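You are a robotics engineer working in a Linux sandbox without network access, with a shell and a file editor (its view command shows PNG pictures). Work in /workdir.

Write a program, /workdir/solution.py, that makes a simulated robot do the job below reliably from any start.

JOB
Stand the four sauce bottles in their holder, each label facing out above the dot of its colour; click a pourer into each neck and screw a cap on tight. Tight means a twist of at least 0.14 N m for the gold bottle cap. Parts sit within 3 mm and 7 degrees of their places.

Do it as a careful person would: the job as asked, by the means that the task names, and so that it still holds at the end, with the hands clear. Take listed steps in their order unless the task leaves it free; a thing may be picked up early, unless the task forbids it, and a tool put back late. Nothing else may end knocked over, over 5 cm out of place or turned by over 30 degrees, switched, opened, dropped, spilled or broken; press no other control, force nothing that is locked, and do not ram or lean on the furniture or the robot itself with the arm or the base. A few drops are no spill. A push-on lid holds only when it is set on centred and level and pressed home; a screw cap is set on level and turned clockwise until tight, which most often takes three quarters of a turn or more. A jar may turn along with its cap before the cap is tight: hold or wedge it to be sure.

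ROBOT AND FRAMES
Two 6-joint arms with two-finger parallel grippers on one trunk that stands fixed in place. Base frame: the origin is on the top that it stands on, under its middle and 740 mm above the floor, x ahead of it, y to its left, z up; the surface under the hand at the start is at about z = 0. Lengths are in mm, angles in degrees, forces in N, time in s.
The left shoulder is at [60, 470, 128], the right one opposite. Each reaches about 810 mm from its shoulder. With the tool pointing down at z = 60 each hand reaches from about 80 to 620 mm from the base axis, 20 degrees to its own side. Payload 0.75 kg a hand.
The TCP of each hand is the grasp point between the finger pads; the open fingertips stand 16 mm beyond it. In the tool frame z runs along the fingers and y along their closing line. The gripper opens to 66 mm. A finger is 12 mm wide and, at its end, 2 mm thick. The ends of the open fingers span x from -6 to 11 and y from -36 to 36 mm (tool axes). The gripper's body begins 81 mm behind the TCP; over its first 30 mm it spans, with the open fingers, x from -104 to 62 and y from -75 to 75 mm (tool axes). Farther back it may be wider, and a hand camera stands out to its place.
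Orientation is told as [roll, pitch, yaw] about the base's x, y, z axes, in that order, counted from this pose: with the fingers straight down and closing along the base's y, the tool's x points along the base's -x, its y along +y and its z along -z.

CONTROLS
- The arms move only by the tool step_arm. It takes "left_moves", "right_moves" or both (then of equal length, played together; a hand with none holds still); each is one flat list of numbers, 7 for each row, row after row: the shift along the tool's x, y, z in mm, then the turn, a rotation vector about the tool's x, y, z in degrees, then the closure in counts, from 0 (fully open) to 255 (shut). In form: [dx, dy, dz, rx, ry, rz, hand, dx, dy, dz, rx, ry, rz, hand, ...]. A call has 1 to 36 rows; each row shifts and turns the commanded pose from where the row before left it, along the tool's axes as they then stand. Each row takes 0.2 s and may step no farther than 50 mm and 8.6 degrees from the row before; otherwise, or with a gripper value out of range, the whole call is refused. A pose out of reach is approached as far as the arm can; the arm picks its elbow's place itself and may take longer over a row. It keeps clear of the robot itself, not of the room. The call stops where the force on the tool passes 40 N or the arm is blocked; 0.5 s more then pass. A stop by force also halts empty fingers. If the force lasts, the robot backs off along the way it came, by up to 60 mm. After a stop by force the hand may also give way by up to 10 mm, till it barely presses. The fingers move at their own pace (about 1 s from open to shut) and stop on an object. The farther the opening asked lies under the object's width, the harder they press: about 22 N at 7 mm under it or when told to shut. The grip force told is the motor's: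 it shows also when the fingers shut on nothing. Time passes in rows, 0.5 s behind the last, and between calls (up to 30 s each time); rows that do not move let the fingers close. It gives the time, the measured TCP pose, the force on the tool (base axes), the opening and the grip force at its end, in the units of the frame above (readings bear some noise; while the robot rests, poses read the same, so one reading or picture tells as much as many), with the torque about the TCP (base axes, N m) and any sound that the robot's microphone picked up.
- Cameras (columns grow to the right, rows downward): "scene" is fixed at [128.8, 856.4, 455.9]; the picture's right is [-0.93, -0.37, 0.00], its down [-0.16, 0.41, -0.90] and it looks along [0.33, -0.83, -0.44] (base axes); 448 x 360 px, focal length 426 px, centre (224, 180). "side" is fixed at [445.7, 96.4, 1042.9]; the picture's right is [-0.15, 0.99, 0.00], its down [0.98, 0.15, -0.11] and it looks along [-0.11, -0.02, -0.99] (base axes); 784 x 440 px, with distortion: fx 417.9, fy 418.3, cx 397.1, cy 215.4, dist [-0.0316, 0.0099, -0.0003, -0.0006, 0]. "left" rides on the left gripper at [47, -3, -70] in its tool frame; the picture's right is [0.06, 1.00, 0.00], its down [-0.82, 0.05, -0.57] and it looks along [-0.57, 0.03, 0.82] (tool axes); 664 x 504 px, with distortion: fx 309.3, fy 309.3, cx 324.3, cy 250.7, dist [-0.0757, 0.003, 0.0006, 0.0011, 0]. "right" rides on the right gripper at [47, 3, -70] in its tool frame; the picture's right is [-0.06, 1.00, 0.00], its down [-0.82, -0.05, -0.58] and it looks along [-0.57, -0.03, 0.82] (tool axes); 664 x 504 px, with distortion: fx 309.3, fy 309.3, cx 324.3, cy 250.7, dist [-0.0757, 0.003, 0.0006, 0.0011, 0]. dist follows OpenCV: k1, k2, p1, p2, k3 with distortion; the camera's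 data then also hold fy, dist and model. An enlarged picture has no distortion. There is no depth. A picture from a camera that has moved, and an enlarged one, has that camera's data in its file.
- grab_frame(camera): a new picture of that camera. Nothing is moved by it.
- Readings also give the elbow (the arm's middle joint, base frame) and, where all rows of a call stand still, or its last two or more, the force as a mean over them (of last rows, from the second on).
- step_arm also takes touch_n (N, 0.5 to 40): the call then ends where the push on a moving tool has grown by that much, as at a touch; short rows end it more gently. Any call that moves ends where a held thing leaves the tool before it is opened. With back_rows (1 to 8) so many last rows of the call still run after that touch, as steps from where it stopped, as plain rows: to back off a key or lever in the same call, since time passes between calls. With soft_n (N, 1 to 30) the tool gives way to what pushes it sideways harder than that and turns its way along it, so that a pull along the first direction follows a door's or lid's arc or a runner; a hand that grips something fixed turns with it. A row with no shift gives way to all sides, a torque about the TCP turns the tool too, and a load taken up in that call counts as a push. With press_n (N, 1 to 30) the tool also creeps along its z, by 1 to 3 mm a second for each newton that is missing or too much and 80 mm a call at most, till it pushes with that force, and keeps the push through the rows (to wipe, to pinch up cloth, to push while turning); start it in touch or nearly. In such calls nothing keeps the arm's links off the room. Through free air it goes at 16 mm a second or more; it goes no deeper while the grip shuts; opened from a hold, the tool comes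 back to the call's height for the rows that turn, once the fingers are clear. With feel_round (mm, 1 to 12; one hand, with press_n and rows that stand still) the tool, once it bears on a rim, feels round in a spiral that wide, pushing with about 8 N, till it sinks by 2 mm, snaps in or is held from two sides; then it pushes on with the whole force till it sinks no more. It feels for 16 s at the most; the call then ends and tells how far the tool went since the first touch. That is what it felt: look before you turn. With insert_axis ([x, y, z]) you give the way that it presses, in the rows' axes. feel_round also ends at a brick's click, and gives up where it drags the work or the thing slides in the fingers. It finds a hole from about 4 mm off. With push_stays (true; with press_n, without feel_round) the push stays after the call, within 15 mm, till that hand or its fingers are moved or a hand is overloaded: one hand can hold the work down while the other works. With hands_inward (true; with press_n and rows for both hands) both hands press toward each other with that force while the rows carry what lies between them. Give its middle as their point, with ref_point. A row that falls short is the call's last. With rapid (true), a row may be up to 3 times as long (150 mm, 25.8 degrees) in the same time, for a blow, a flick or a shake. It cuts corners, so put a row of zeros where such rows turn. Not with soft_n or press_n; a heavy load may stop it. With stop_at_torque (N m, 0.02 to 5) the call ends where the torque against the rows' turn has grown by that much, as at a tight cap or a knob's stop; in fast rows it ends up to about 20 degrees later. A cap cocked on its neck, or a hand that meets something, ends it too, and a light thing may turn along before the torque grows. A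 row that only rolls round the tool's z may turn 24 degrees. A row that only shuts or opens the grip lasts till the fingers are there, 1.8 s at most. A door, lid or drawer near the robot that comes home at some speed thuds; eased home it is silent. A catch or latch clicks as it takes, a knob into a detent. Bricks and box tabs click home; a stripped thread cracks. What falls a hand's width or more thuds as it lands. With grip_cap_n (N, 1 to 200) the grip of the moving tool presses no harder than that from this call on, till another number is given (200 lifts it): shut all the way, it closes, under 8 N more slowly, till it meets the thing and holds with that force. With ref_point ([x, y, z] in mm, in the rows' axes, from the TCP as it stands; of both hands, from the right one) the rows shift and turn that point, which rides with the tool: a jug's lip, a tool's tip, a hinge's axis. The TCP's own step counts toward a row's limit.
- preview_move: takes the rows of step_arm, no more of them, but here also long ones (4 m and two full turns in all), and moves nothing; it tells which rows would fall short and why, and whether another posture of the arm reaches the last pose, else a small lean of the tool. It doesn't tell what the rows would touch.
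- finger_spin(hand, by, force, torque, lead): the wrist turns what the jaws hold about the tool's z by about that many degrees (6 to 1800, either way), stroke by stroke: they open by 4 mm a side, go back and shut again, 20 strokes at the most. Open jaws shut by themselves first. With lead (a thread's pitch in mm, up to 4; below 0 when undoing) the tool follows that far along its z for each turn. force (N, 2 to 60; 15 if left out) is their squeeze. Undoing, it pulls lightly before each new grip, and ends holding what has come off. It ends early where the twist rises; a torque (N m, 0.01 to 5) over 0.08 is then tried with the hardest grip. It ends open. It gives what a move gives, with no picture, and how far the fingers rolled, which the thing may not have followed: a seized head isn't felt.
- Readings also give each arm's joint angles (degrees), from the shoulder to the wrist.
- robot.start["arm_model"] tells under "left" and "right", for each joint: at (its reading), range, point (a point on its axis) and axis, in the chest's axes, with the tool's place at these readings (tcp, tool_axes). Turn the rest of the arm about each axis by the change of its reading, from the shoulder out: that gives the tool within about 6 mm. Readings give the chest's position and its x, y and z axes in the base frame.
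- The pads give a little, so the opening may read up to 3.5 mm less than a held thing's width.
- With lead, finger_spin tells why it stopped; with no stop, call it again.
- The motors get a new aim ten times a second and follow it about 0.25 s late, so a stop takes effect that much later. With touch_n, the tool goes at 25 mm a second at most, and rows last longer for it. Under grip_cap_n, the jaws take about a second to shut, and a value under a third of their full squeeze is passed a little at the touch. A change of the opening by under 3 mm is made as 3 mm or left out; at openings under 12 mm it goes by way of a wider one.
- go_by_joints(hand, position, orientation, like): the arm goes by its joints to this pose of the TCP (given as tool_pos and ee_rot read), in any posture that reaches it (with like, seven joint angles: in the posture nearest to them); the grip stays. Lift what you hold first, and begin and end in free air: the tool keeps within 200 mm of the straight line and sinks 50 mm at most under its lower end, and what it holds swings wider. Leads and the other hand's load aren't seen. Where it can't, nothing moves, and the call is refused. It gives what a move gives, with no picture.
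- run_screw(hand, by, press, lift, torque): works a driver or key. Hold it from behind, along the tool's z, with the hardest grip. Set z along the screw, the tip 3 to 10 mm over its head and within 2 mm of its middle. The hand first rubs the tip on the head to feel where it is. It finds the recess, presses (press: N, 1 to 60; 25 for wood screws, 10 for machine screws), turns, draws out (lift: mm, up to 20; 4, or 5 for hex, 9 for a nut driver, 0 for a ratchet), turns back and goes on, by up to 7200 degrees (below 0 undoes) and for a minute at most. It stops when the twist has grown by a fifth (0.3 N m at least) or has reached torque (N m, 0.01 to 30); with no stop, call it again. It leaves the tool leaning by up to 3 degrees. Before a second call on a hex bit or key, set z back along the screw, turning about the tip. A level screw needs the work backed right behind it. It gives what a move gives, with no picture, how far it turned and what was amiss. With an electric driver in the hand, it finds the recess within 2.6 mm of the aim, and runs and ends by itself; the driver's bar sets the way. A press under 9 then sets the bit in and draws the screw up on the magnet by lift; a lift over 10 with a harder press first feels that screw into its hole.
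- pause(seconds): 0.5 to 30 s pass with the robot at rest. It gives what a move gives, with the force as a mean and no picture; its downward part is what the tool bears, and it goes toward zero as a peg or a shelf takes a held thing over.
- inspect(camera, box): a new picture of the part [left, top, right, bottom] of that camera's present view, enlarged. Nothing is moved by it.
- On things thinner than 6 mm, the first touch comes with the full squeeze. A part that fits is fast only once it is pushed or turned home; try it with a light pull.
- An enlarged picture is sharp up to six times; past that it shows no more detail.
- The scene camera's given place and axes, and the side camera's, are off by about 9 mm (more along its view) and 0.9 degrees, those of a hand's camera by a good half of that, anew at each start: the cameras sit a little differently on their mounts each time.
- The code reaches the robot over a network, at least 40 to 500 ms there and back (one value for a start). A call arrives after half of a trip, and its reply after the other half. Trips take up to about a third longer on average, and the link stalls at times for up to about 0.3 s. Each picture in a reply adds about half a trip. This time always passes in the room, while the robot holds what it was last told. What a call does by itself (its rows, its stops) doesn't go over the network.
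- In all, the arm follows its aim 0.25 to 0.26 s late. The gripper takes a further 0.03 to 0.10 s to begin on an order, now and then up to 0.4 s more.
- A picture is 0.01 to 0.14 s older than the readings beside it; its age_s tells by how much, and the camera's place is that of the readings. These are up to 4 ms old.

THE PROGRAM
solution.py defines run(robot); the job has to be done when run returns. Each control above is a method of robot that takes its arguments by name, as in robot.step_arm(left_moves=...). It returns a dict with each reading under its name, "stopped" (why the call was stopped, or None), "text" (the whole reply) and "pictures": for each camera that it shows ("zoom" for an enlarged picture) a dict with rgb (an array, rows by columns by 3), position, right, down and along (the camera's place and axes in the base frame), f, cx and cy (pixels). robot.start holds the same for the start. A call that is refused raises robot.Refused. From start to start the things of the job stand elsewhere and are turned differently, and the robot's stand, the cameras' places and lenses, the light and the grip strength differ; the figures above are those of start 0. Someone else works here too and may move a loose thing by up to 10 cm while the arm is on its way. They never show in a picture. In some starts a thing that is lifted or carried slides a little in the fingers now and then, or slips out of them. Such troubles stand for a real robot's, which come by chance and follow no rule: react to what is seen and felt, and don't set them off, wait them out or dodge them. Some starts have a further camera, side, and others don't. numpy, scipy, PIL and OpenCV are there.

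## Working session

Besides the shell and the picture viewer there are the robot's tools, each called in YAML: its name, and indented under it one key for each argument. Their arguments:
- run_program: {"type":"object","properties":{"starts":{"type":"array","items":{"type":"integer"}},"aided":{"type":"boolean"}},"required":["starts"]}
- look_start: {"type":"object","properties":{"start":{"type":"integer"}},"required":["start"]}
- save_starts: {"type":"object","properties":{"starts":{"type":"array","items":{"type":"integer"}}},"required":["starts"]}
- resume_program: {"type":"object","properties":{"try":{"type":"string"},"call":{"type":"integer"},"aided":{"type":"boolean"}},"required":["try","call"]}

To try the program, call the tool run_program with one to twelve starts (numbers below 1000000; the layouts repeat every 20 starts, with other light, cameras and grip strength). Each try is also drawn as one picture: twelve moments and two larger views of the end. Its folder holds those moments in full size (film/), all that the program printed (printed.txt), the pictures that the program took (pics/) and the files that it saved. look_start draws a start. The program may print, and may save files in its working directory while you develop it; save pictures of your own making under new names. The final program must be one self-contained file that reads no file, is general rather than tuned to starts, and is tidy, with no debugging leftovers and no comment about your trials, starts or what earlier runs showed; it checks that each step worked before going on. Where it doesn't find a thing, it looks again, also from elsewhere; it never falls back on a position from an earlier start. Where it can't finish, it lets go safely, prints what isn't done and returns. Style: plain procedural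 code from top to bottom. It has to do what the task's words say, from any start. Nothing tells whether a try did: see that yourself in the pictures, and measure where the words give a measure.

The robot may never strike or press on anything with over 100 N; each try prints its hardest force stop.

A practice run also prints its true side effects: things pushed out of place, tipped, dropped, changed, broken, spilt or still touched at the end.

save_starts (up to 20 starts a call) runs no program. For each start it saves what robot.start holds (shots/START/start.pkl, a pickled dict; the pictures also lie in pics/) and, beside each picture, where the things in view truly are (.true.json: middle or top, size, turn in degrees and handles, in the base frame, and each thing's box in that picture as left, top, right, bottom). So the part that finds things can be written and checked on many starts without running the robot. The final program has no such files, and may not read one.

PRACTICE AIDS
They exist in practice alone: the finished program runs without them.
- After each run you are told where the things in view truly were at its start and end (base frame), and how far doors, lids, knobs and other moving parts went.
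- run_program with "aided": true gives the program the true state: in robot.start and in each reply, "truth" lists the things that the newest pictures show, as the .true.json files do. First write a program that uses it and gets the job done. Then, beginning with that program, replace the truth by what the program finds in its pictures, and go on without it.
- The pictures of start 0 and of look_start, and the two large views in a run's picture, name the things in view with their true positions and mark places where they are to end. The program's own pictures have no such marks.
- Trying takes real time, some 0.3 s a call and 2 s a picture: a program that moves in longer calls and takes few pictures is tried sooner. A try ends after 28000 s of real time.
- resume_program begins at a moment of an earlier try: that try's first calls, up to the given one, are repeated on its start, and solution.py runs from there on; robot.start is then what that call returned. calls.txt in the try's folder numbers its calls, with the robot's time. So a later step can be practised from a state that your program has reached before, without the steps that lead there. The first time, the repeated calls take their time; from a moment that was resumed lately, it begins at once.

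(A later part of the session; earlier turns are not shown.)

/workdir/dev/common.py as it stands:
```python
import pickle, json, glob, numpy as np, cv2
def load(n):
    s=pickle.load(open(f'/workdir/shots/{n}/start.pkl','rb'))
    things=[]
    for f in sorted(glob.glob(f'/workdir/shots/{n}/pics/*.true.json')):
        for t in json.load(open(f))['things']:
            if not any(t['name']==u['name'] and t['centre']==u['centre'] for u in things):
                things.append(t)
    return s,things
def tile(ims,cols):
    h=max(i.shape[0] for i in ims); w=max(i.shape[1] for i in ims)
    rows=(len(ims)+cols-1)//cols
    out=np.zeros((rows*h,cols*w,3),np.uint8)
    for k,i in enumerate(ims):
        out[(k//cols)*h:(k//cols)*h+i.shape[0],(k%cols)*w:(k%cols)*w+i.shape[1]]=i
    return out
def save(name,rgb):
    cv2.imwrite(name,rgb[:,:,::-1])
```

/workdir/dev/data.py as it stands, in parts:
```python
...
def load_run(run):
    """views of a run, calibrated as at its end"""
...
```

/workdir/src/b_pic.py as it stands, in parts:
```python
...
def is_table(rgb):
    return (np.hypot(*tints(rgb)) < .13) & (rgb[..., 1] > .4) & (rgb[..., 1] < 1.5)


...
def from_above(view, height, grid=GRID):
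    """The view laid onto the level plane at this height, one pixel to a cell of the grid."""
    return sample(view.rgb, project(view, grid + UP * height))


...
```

run_program:
  starts: [2,5,7,9,12,15,16,17]
  aided: true

```text
start 2: the program ran to its end; ended at 179 s after 90 calls; force stops 0; side effects: none; picture: runs/014_start2/film.png
truly, at the start (base frame, mm): oak bottle holder middle [171.0, 112.0, 16.0], turned -1.0 degrees; chocolate sauce bottle middle [187.0, -353.0, 52.0], turned -65.0 degrees; raspberry sauce bottle middle [510.0, 341.0, 52.0], turned -9.0 degrees; lemon sauce bottle middle [547.0, -321.0, 52.0], turned 50.0 degrees; blueberry sauce bottle middle [463.0, 201.0, 52.0], turned 132.0 degrees; white pourer middle [457.0, 5.0, 12.0], turned -152.0 degrees; white pourer middle [220.0, 237.0, 12.0], turned -147.0 degrees; white pourer middle [322.0, -93.0, 12.0], turned -121.0 degrees; white pourer middle [383.0, 307.0, 12.0], turned 101.0 degrees; gold bottle cap middle [289.0, -4.0, 16.0], turned 139.0 degrees; gold bottle cap middle [301.0, -266.0, 16.0], turned 0.0 degrees; gold bottle cap middle [373.0, -32.0, 16.0], turned 26.0 degrees; gold bottle cap middle [164.0, -44.0, 16.0], turned -152.0 degrees; bottling leaflet middle [608.0, -38.0, 133.0], turned -91.0 degrees
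truly, at the end (base frame, mm): oak bottle holder middle [171.0, 112.0, 16.0], turned -1.0 degrees; chocolate sauce bottle middle [187.0, -353.0, 52.0], turned -65.0 degrees; raspberry sauce bottle middle [510.0, 341.0, 52.0], turned -9.0 degrees; lemon sauce bottle middle [547.0, -321.0, 52.0], turned 50.0 degrees; blueberry sauce bottle middle [463.0, 201.0, 52.0], turned 132.0 degrees; white pourer middle [457.0, 5.0, 12.0], turned -152.0 degrees; white pourer middle [220.0, 237.0, 12.0], turned -147.0 degrees; white pourer middle [322.0, -93.0, 12.0], turned -121.0 degrees; white pourer middle [383.0, 307.0, 12.0], turned 101.0 degrees; gold bottle cap middle [289.0, -4.0, 16.0], turned 139.0 degrees; gold bottle cap middle [301.0, -266.0, 16.0], turned 0.0 degrees; gold bottle cap middle [373.0, -32.0, 16.0], turned 26.0 degrees; gold bottle cap middle [164.0, -44.0, 16.0], turned -152.0 degrees; bottling leaflet middle [608.0, -38.0, 133.0], turned -91.0 degrees

start 5: the program ran to its end; ended at 233 s after 91 calls; force stops 0; side effects: none; picture: runs/014_start5/film.png
truly, at the start (base frame, mm): oak bottle holder middle [334.0, 142.0, 16.0], turned -91.0 degrees; chocolate sauce bottle middle [342.0, -154.0, 52.0], turned 172.0 degrees; raspberry sauce bottle middle [110.0, 264.0, 52.0], turned 37.0 degrees; lemon sauce bottle middle [417.0, 41.0, 52.0], turned -27.0 degrees; blueberry sauce bottle middle [426.0, 427.0, 52.0], turned -140.0 degrees; white pourer middle [418.0, 167.0, 12.0], turned -126.0 degrees; white pourer middle [243.0, 188.0, 12.0], turned 129.0 degrees; white pourer middle [143.0, 178.0, 12.0], turned -36.0 degrees; white pourer middle [261.0, 320.0, 12.0], turned -156.0 degrees; gold bottle cap middle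 [365.0, -318.0, 16.0], turned 179.0 degrees; gold bottle cap middle [476.0, -173.0, 16.0], turned -14.0 degrees; gold bottle cap middle [264.0, -176.0, 16.0], turned -48.0 degrees; gold bottle cap middle [233.0, -19.0, 16.0], turned -124.0 degrees; bottling leaflet middle [615.0, 118.0, 133.0], turned -91.0 degrees
truly, at the end (base frame, mm): oak bottle holder middle [334.0, 142.0, 16.0], turned -91.0 degrees; chocolate sauce bottle middle [342.0, -154.0, 52.0], turned 172.0 degrees; raspberry sauce bottle middle [110.0, 264.0, 52.0], turned 37.0 degrees; lemon sauce bottle middle [417.0, 41.0, 52.0], turned -27.0 degrees; blueberry sauce bottle middle [426.0, 427.0, 52.0], turned -140.0 degrees; white pourer middle [418.0, 167.0, 12.0], turned -126.0 degrees; white pourer middle [243.0, 188.0, 12.0], turned 129.0 degrees; white pourer middle [143.0, 178.0, 12.0], turned -36.0 degrees; white pourer middle [261.0, 320.0, 12.0], turned -156.0 degrees; gold bottle cap middle [365.0, -318.0, 16.0], turned 179.0 degrees; gold bottle cap middle [476.0, -173.0, 16.0], turned -14.0 degrees; gold bottle cap middle [264.0, -176.0, 16.0], turned -48.0 degrees; gold bottle cap middle [233.0, -19.0, 16.0], turned -124.0 degrees

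start 7: the program ran to its end; ended at 193 s after 92 calls; force stops 0; side effects: none; picture: runs/014_start7/film.png
truly, at the start (base frame, mm): oak bottle holder middle [285.0, -143.0, 16.0], turned -179.0 degrees; chocolate sauce bottle middle [449.0, -455.0, 52.0], turned 137.0 degrees; raspberry sauce bottle middle [367.0, 231.0, 52.0], turned -78.0 degrees; lemon sauce bottle middle [459.0, -342.0, 52.0], turned 41.0 degrees; blueberry sauce bottle middle [203.0, 243.0, 52.0], turned -91.0 degrees; white pourer middle [366.0, 87.0, 12.0], turned -5.0 degrees; white pourer middle [312.0, 155.0, 12.0], turned 170.0 degrees; white pourer middle [462.0, 291.0, 12.0], turned -99.0 degrees; white pourer middle [435.0, -12.0, 12.0], turned 18.0 degrees; gold bottle cap middle [156.0, -296.0, 16.0], turned 106.0 degrees; gold bottle cap middle [282.0, 41.0, 16.0], turned -107.0 degrees; gold bottle cap middle [381.0, -243.0, 16.0], turned 129.0 degrees; gold bottle cap middle [318.0, -315.0, 16.0], turned -90.0 degrees
truly, at the end (base frame, mm): oak bottle holder middle [285.0, -143.0, 16.0], turned -179.0 degrees; chocolate sauce bottle middle [449.0, -455.0, 52.0], turned 137.0 degrees; raspberry sauce bottle middle [367.0, 231.0, 52.0], turned -78.0 degrees; lemon sauce bottle middle [459.0, -342.0, 52.0], turned 41.0 degrees; blueberry sauce bottle middle [203.0, 243.0, 52.0], turned -91.0 degrees; white pourer middle [366.0, 87.0, 12.0], turned -5.0 degrees; white pourer middle [312.0, 155.0, 12.0], turned 170.0 degrees; white pourer middle [462.0, 291.0, 12.0], turned -99.0 degrees; white pourer middle [435.0, -12.0, 12.0], turned 18.0 degrees; gold bottle cap middle [156.0, -296.0, 16.0], turned 106.0 degrees; gold bottle cap middle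 [282.0, 41.0, 16.0], turned -107.0 degrees; gold bottle cap middle [381.0, -243.0, 16.0], turned 129.0 degrees; gold bottle cap middle [318.0, -315.0, 16.0], turned -90.0 degrees; bottling leaflet middle [649.0, -50.0, 133.0], turned -90.0 degrees

start 9: the program ran to its end; ended at 180 s after 95 calls; force stops 0; side effects: none; picture: runs/014_start9/film.png
truly, at the start (base frame, mm): oak bottle holder middle [363.0, 92.0, 16.0], turned -178.0 degrees; chocolate sauce bottle middle [464.0, -81.0, 52.0], turned -111.0 degrees; raspberry sauce bottle middle [307.0, 229.0, 52.0], turned -2.0 degrees; lemon sauce bottle middle [327.0, -41.0, 52.0], turned -138.0 degrees; blueberry sauce bottle middle [578.0, 361.0, 52.0], turned 180.0 degrees; white pourer middle [439.0, 320.0, 12.0], turned 42.0 degrees; white pourer middle [247.0, 365.0, 12.0], turned 27.0 degrees; white pourer middle [459.0, 188.0, 12.0], turned -54.0 degrees; white pourer middle [473.0, 384.0, 12.0], turned -5.0 degrees; gold bottle cap middle [448.0, -278.0, 16.0], turned -41.0 degrees; gold bottle cap middle [497.0, -150.0, 16.0], turned 88.0 degrees; gold bottle cap middle [321.0, -271.0, 16.0], turned -73.0 degrees; gold bottle cap middle [355.0, -122.0, 16.0], turned 46.0 degrees; bottling leaflet middle [652.0, 69.0, 133.0], turned -91.0 degrees
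truly, at the end (base frame, mm): oak bottle holder middle [363.0, 92.0, 16.0], turned -178.0 degrees; chocolate sauce bottle middle [464.0, -81.0, 52.0], turned -111.0 degrees; raspberry sauce bottle middle [307.0, 229.0, 52.0], turned -2.0 degrees; lemon sauce bottle middle [327.0, -41.0, 52.0], turned -138.0 degrees; blueberry sauce bottle middle [578.0, 361.0, 52.0], turned 180.0 degrees; white pourer middle [439.0, 320.0, 12.0], turned 42.0 degrees; white pourer middle [247.0, 365.0, 12.0], turned 27.0 degrees; white pourer middle [459.0, 188.0, 12.0], turned -54.0 degrees; white pourer middle [473.0, 384.0, 12.0], turned -5.0 degrees; gold bottle cap middle [448.0, -278.0, 16.0], turned -41.0 degrees; gold bottle cap middle [497.0, -150.0, 16.0], turned 88.0 degrees; gold bottle cap middle [321.0, -271.0, 16.0], turned -73.0 degrees; gold bottle cap middle [355.0, -122.0, 16.0], turned 46.0 degrees; bottling leaflet middle [652.0, 69.0, 133.0], turned -91.0 degrees

start 12: the program ran to its end; ended at 190 s after 86 calls; force stops 0; side effects: none; picture: runs/014_start12/film.png
truly, at the start (base frame, mm): oak bottle holder middle [387.0, -9.0, 16.0], turned 96.0 degrees; chocolate sauce bottle middle [265.0, -244.0, 52.0], turned -6.0 degrees; raspberry sauce bottle middle [219.0, 188.0, 52.0], turned -63.0 degrees; lemon sauce bottle middle [313.0, -415.0, 52.0], turned 126.0 degrees; blueberry sauce bottle middle [352.0, 352.0, 52.0], turned -122.0 degrees; white pourer middle [270.0, -28.0, 12.0], turned -160.0 degrees; white pourer middle [216.0, 114.0, 12.0], turned 178.0 degrees; white pourer middle [523.0, 231.0, 12.0], turned -127.0 degrees; white pourer middle [366.0, 202.0, 12.0], turned 30.0 degrees; gold bottle cap middle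 [110.0, -61.0, 16.0], turned 46.0 degrees; gold bottle cap middle [261.0, -151.0, 16.0], turned 31.0 degrees; gold bottle cap middle [336.0, -303.0, 16.0], turned -150.0 degrees; gold bottle cap middle [177.0, -147.0, 16.0], turned 11.0 degrees; bottling leaflet middle [593.0, -105.0, 133.0], turned -92.0 degrees
truly, at the end (base frame, mm): oak bottle holder middle [387.0, -9.0, 16.0], turned 96.0 degrees; chocolate sauce bottle middle [265.0, -244.0, 52.0], turned -6.0 degrees; raspberry sauce bottle middle [219.0, 188.0, 52.0], turned -63.0 degrees; lemon sauce bottle middle [313.0, -415.0, 52.0], turned 126.0 degrees; blueberry sauce bottle middle [352.0, 352.0, 52.0], turned -122.0 degrees; white pourer middle [270.0, -28.0, 12.0], turned -160.0 degrees; white pourer middle [216.0, 114.0, 12.0], turned 178.0 degrees; white pourer middle [523.0, 231.0, 12.0], turned -127.0 degrees; white pourer middle [366.0, 202.0, 12.0], turned 30.0 degrees; gold bottle cap middle [110.0, -61.0, 16.0], turned 46.0 degrees; gold bottle cap middle [261.0, -151.0, 16.0], turned 31.0 degrees; gold bottle cap middle [336.0, -303.0, 16.0], turned -150.0 degrees; gold bottle cap middle [177.0, -147.0, 16.0], turned 11.0 degrees; bottling leaflet middle [593.0, -105.0, 133.0], turned -92.0 degrees

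start 15: the program ran to its end; ended at 202 s after 93 calls; force stops 0; side effects: none; picture: runs/014_start15/film.png
truly, at the start (base frame, mm): oak bottle holder middle [427.0, -33.0, 16.0], turned -87.0 degrees; chocolate sauce bottle middle [181.0, -164.0, 52.0], turned 91.0 degrees; raspberry sauce bottle middle [353.0, 313.0, 52.0], turned -74.0 degrees; lemon sauce bottle middle [220.0, 0.0, 52.0], turned 51.0 degrees; blueberry sauce bottle middle [282.0, 170.0, 52.0], turned 42.0 degrees; white pourer middle [590.0, 399.0, 12.0], turned -83.0 degrees; white pourer middle [455.0, 275.0, 12.0], turned 167.0 degrees; white pourer middle [296.0, 63.0, 12.0], turned 115.0 degrees; white pourer middle [540.0, 278.0, 12.0], turned 90.0 degrees; gold bottle cap middle [507.0, -4.0, 16.0], turned 97.0 degrees; gold bottle cap middle [517.0, -314.0, 16.0], turned 10.0 degrees; gold bottle cap middle [280.0, -323.0, 16.0], turned -119.0 degrees; gold bottle cap middle [335.0, -188.0, 16.0], turned 166.0 degrees; bottling leaflet middle [645.0, 12.0, 133.0], turned -91.0 degrees
truly, at the end (base frame, mm): oak bottle holder middle [427.0, -33.0, 16.0], turned -87.0 degrees; chocolate sauce bottle middle [181.0, -164.0, 52.0], turned 91.0 degrees; raspberry sauce bottle middle [353.0, 313.0, 52.0], turned -74.0 degrees; lemon sauce bottle middle [220.0, 0.0, 52.0], turned 51.0 degrees; blueberry sauce bottle middle [282.0, 170.0, 52.0], turned 42.0 degrees; white pourer middle [590.0, 399.0, 12.0], turned -83.0 degrees; white pourer middle [455.0, 275.0, 12.0], turned 167.0 degrees; white pourer middle [296.0, 63.0, 12.0], turned 115.0 degrees; white pourer middle [540.0, 278.0, 12.0], turned 90.0 degrees; gold bottle cap middle [507.0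, -4.0, 16.0], turned 97.0 degrees; gold bottle cap middle [517.0, -314.0, 16.0], turned 10.0 degrees; gold bottle cap middle [280.0, -323.0, 16.0], turned -119.0 degrees; gold bottle cap middle [335.0, -188.0, 16.0], turned 166.0 degrees

start 16: the program ran to its end; ended at 195 s after 90 calls; force stops 0; side effects: none; picture: runs/014_start16/film.png
truly, at the start (base frame, mm): oak bottle holder middle [222.0, -17.0, 16.0], turned -4.0 degrees; chocolate sauce bottle middle [441.0, -401.0, 52.0], turned -54.0 degrees; raspberry sauce bottle middle [259.0, 97.0, 52.0], turned -77.0 degrees; lemon sauce bottle middle [168.0, -303.0, 52.0], turned 66.0 degrees; blueberry sauce bottle middle [97.0, 257.0, 52.0], turned 26.0 degrees; white pourer middle [228.0, 170.0, 12.0], turned -41.0 degrees; white pourer middle [375.0, 255.0, 12.0], turned 107.0 degrees; white pourer middle [300.0, 250.0, 12.0], turned 162.0 degrees; white pourer middle [132.0, 126.0, 12.0], turned -75.0 degrees; gold bottle cap middle [316.0, -295.0, 16.0], turned -141.0 degrees; gold bottle cap middle [211.0, -207.0, 16.0], turned 93.0 degrees; gold bottle cap middle [353.0, -382.0, 16.0], turned 31.0 degrees; gold bottle cap middle [126.0, -171.0, 16.0], turned -134.0 degrees; bottling leaflet middle [537.0, -7.0, 133.0], turned -88.0 degrees
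truly, at the end (base frame, mm): oak bottle holder middle [222.0, -17.0, 16.0], turned -4.0 degrees; chocolate sauce bottle middle [441.0, -401.0, 52.0], turned -54.0 degrees; raspberry sauce bottle middle [259.0, 97.0, 52.0], turned -77.0 degrees; lemon sauce bottle middle [168.0, -303.0, 52.0], turned 66.0 degrees; blueberry sauce bottle middle [97.0, 257.0, 52.0], turned 26.0 degrees; white pourer middle [228.0, 170.0, 12.0], turned -41.0 degrees; white pourer middle [375.0, 255.0, 12.0], turned 107.0 degrees; white pourer middle [300.0, 250.0, 12.0], turned 162.0 degrees; white pourer middle [132.0, 126.0, 12.0], turned -75.0 degrees; gold bottle cap middle [316.0, -295.0, 16.0], turned -141.0 degrees; gold bottle cap middle [211.0, -207.0, 16.0], turned 93.0 degrees; gold bottle cap middle [381.0, -337.0, 16.0], turned 44.0 degrees; gold bottle cap middle [126.0, -171.0, 16.0], turned -134.0 degrees; bottling leaflet middle [537.0, -7.0, 133.0], turned -88.0 degrees

start 17: the program ran to its end; ended at 200 s after 86 calls; force stops 0; side effects: none; picture: runs/014_start17/film.png
truly, at the start (base frame, mm): oak bottle holder middle [389.0, 32.0, 16.0], turned 146.0 degrees; chocolate sauce bottle middle [576.0, -173.0, 52.0], turned -112.0 degrees; raspberry sauce bottle middle [438.0, 367.0, 52.0], turned -59.0 degrees; lemon sauce bottle middle [383.0, -149.0, 52.0], turned -20.0 degrees; blueberry sauce bottle middle [525.0, 420.0, 52.0], turned 109.0 degrees; white pourer middle [212.0, 368.0, 12.0], turned -2.0 degrees; white pourer middle [250.0, 187.0, 12.0], turned 69.0 degrees; white pourer middle [438.0, 188.0, 12.0], turned 11.0 degrees; white pourer middle [266.0, 314.0, 12.0], turned -148.0 degrees; gold bottle cap middle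 [481.0, -132.0, 16.0], turned -155.0 degrees; gold bottle cap middle [523.0, -263.0, 16.0], turned -70.0 degrees; gold bottle cap middle [469.0, -206.0, 16.0], turned -98.0 degrees; gold bottle cap middle [161.0, -70.0, 16.0], turned -161.0 degrees; bottling leaflet middle [658.0, 118.0, 133.0], turned -91.0 degrees
truly, at the end (base frame, mm): oak bottle holder middle [389.0, 32.0, 16.0], turned 146.0 degrees; chocolate sauce bottle middle [576.0, -173.0, 52.0], turned -112.0 degrees; raspberry sauce bottle middle [438.0, 367.0, 52.0], turned -59.0 degrees; lemon sauce bottle middle [383.0, -149.0, 52.0], turned -20.0 degrees; blueberry sauce bottle middle [525.0, 420.0, 52.0], turned 109.0 degrees; white pourer middle [212.0, 368.0, 12.0], turned -2.0 degrees; white pourer middle [250.0, 187.0, 12.0], turned 69.0 degrees; white pourer middle [438.0, 188.0, 12.0], turned 11.0 degrees; white pourer middle [266.0, 314.0, 12.0], turned -148.0 degrees; gold bottle cap middle [481.0, -132.0, 16.0], turned -155.0 degrees; gold bottle cap middle [523.0, -263.0, 16.0], turned -70.0 degrees; gold bottle cap middle [469.0, -206.0, 16.0], turned -98.0 degrees; gold bottle cap middle [161.0, -70.0, 16.0], turned -161.0 degrees; bottling leaflet middle [658.0, 118.0, 133.0], turned -91.0 degrees
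```

```bash
cd /workdir; for d in runs/014_*; do echo $d; grep -E "survey|shift|grip|trim|real|Error|Trouble" $d/say.txt | cut -c1-150 | sed -E 's/(grip \[[^]]*\]).*/\1/; s/(trim \[[^]]*\] \[[^]]*\] [0-9]).*/\1/'; done
```

```text
runs/014_start12
45 survey [394.21  -7.     0.  ] 95.87 [0.19 0.24 0.17 0.17 0.32 0.2  0.22 0.15 0.43 0.13 0.34 0.19 0.18 0.22] [l l l r r r r r r r l l l l] [0.96 1.0
45 shift [7.21 2.   0.  ] 15 100.44
71 grip [ 0.04 -0.1   0.2 ]
71 trim [ 0.04 -0.1   0.2 ] [-0.09  0.21 -0.  ] 0
78 grip [ 0.39 -0.19 -0.06]
78 trim [ 0.39 -0.19 -0.06] [0.11 0.22 0.05] 0
85 grip [ 0.71 -0.34  0.46]
85 trim [ 0.71 -0.34  0.46] [ 0.04 -0.08  0.05] 0
86 real 198.61 cpu 21.42
runs/014_start15
45 survey [431.02 -30.73   0.  ] 93.17 [0.13 0.26 0.2  0.15 0.23 0.2  0.15 0.21 0.1  0.2  0.25 0.22] [l l r r r r r r r l l l] [0.96 1.00]
45 shift [4.02 2.27 0.  ] 15 95.97
72 grip [-0.91 -0.09 -1.19]
74 trim [-0.2   0.02 -0.62] [-0.28 -0.02 -0.17] 2
81 grip [-0.78  1.7  -0.85]
83 trim [ 0.34 -0.4  -0.38] [-0.21  0.17  0.34] 2
90 grip [-0.3   1.06  0.68]
92 trim [ 0.09 -0.63 -0.9 ] [-0.06 -0.18  0.23] 2
93 real 195.77 cpu 19.62
runs/014_start16
45 survey [226.84 -18.96   0.  ] 176.30 [0.23 0.18 0.41 0.23 0.15 0.13 0.09 0.09 0.2  0.23 0.25 0.23] [l l l r r r r r l l l l] [1.00 1.00]
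45 shift [ 4.84 -1.96  0.  ] 15 104.96
71 grip [-0.53 -0.18  0.48]
71 trim [-0.53 -0.18  0.48] [ 0.12 -0.06 -0.37] 0
78 grip [-1.59 -0.59  0.11]
82 trim [-0.46  0.44 -0.56] [-0.06  0.04  0.07] 4
89 grip [0.14 0.08 0.5 ]
89 trim [0.14 0.08 0.5 ] [-0.06  0.13 -0.18] 0
90 real 200.02 cpu 19.74
runs/014_start17
45 survey [392.54  28.99   0.  ] 145.44 [0.21 0.18 0.36 0.25 0.14 0.38 0.28 0.17 0.29 0.23 0.24 0.5  0.18] [l l l r r r r r r l l l l] [0.96 0.85]
45 shift [ 3.54 -3.01  0.  ] 15 105.14
71 grip [ 0.44  0.19 -0.51]
71 trim [ 0.44  0.19 -0.51] [ 0.14 -0.06 -0.08] 0
78 grip [ 0.52 -0.16 -0.52]
78 trim [ 0.52 -0.16 -0.52] [-0.07 -0.1  -0.23] 0
85 grip [ 0.43 -0.26  0.63]
85 trim [ 0.43 -0.26  0.63] [-0.19  0.06  0.07] 0
86 real 200.01 cpu 19.58
runs/014_start2
45 survey [168.06 112.38   0.  ] -0.35 [0.18 0.15 0.3  0.28 0.2  0.21 0.23 0.21 0.23 0.25 0.81 0.21] [l l r r r r r r l l l l] [1.00 0.98]
45 shift [-2.94  0.38  0.  ] 15 93.45
73 grip [ 0.61 -0.05 -0.22]
73 trim [ 0.61 -0.05 -0.22] [ 0.15 -0.17  0.  ] 0
79 grip [ 0.6   0.75 -0.43]
82 trim [ 0.28 -0.18  1.04] [ 0.17  0.49 -0.08] 3
89 grip [-0.47 -0.41 -0.21]
89 trim [-0.47 -0.41 -0.21] [0.14 0.02 0.05] 0
90 real 177.57 cpu 19.46
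runs/014_start5
47 survey [340.24 141.97   0.  ] 89.30 [0.6  0.19 0.17 0.22 0.09 0.08 0.14 0.07 0.11 0.14 0.22 0.16 0.1 ] [l l l l r r r r r l l l l] [1.00 1.00]
47 shift [ 6.24 -0.03  0.  ] 15 109.20
72 grip [0.52 0.18 0.87]
72 trim [0.52 0.18 0.87] [ 0.11 -0.25  0.31] 0
78 grip [-0.7  -0.11 -1.03]
78 trim [-0.7  -0.11 -1.03] [ 0.12 -0.29 -0.41] 0
85 grip [ 0.92 -0.73 -0.53]
90 trim [-1.07 -1.14 -1.4 ] [-0.23  0.26 -0.61] 5
91 real 213.12 cpu 20.07
runs/014_start7
45 survey [ 287.03 -141.43    0.  ] 0.80 [0.23 0.33 0.33 0.51 0.36 0.48 0.3  0.28 0.14 0.16 0.14 0.12] [l r r r r r r r l l l l] [0.98 1.00]
45 shift [2.03 1.57 0.  ] 15 92.54
71 grip [-0.21 -0.46 -1.76]
74 trim [0.42 0.08 0.87] [0.08 0.71 0.43] 3
81 grip [ 0.23  0.3  -0.33]
81 trim [ 0.23  0.3  -0.33] [-0.19  0.02 -0.19] 0
87 grip [ 0.83 -0.12  0.73]
91 trim [ 0.33 -0.15  1.01] [ 0.63 -0.01  0.12] 4
92 real 184.97 cpu 20.50
runs/014_start9
45 survey [365.22  90.98   0.  ] 1.03 [0.12 0.13 0.29 0.26 0.22 0.12 0.29 0.1  0.11 0.08 0.13 0.15 0.06] [l l l r r r r r r l l l l] [1.00 1.00]
45 shift [ 2.22 -1.02  0.  ] 15 96.01
70 grip [-1.26 -0.66 -1.87]
72 trim [ 0.18 -0.67 -0.94] [-0.16 -0.03 -0.38] 2
78 grip [ 0.5  -1.13  0.25]
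82 trim [ 0.65 -0.4   1.07] [ 0.19  0.5  -0.5 ] 4
89 grip [ 0.28 -1.02  0.88]
94 trim [-1.39  0.61 -3.28] [-0.14  0.31 -0.1 ] 5
95 real 188.77 cpu 20.68
```

```bash
cd /workdir && python3 - <<'EOF'
s=open('dev/data.py').read()
s+='''
def cached(run):
    f=f'/tmp/cache_{run}.pkl'
    return load_run(run)
RUNS=lambda pat:[os.path.basename(d) for d in sorted(glob.glob('/workdir/runs/'+pat))]
'''
open('dev/data.py','w').write(s)
EOF
cat > /tmp/o2.py <<'EOF'
exec(open('/workdir/dev/data.py').read())
import time
ims=[]
for run in ('014_start5','014_start16','013_start1'):
    job,V=load_run(run); S=[v for v in V if v.n<=48 and not v.zoom][:20]
    t0=time.time()
    for h in (5,16,60):
        P=[from_above(v,h) for v in S]
        T=np.array([is_table(p) for p in P]); seen=np.array([np.isfinite(p[...,0]) for p in P])
        n=T.sum(0); im=np.dstack([np.clip(n*50,0,255),np.clip(n*50,0,255),np.clip(n*255,0,255)]).astype('u1')
        ims.append(cv2.resize(im[::-1,::-1],None,fx=1.5,fy=1.5,interpolation=cv2.INTER_NEAREST))
    print(time.time()-t0,len(S))
save('view/a.png',tile(ims,3))
EOF
python3 /tmp/o2.py 2>&1 | grep -v Warn
```

```text
1.0520660877227783 20
0.8403873443603516 20
0.8759374618530273 20
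```

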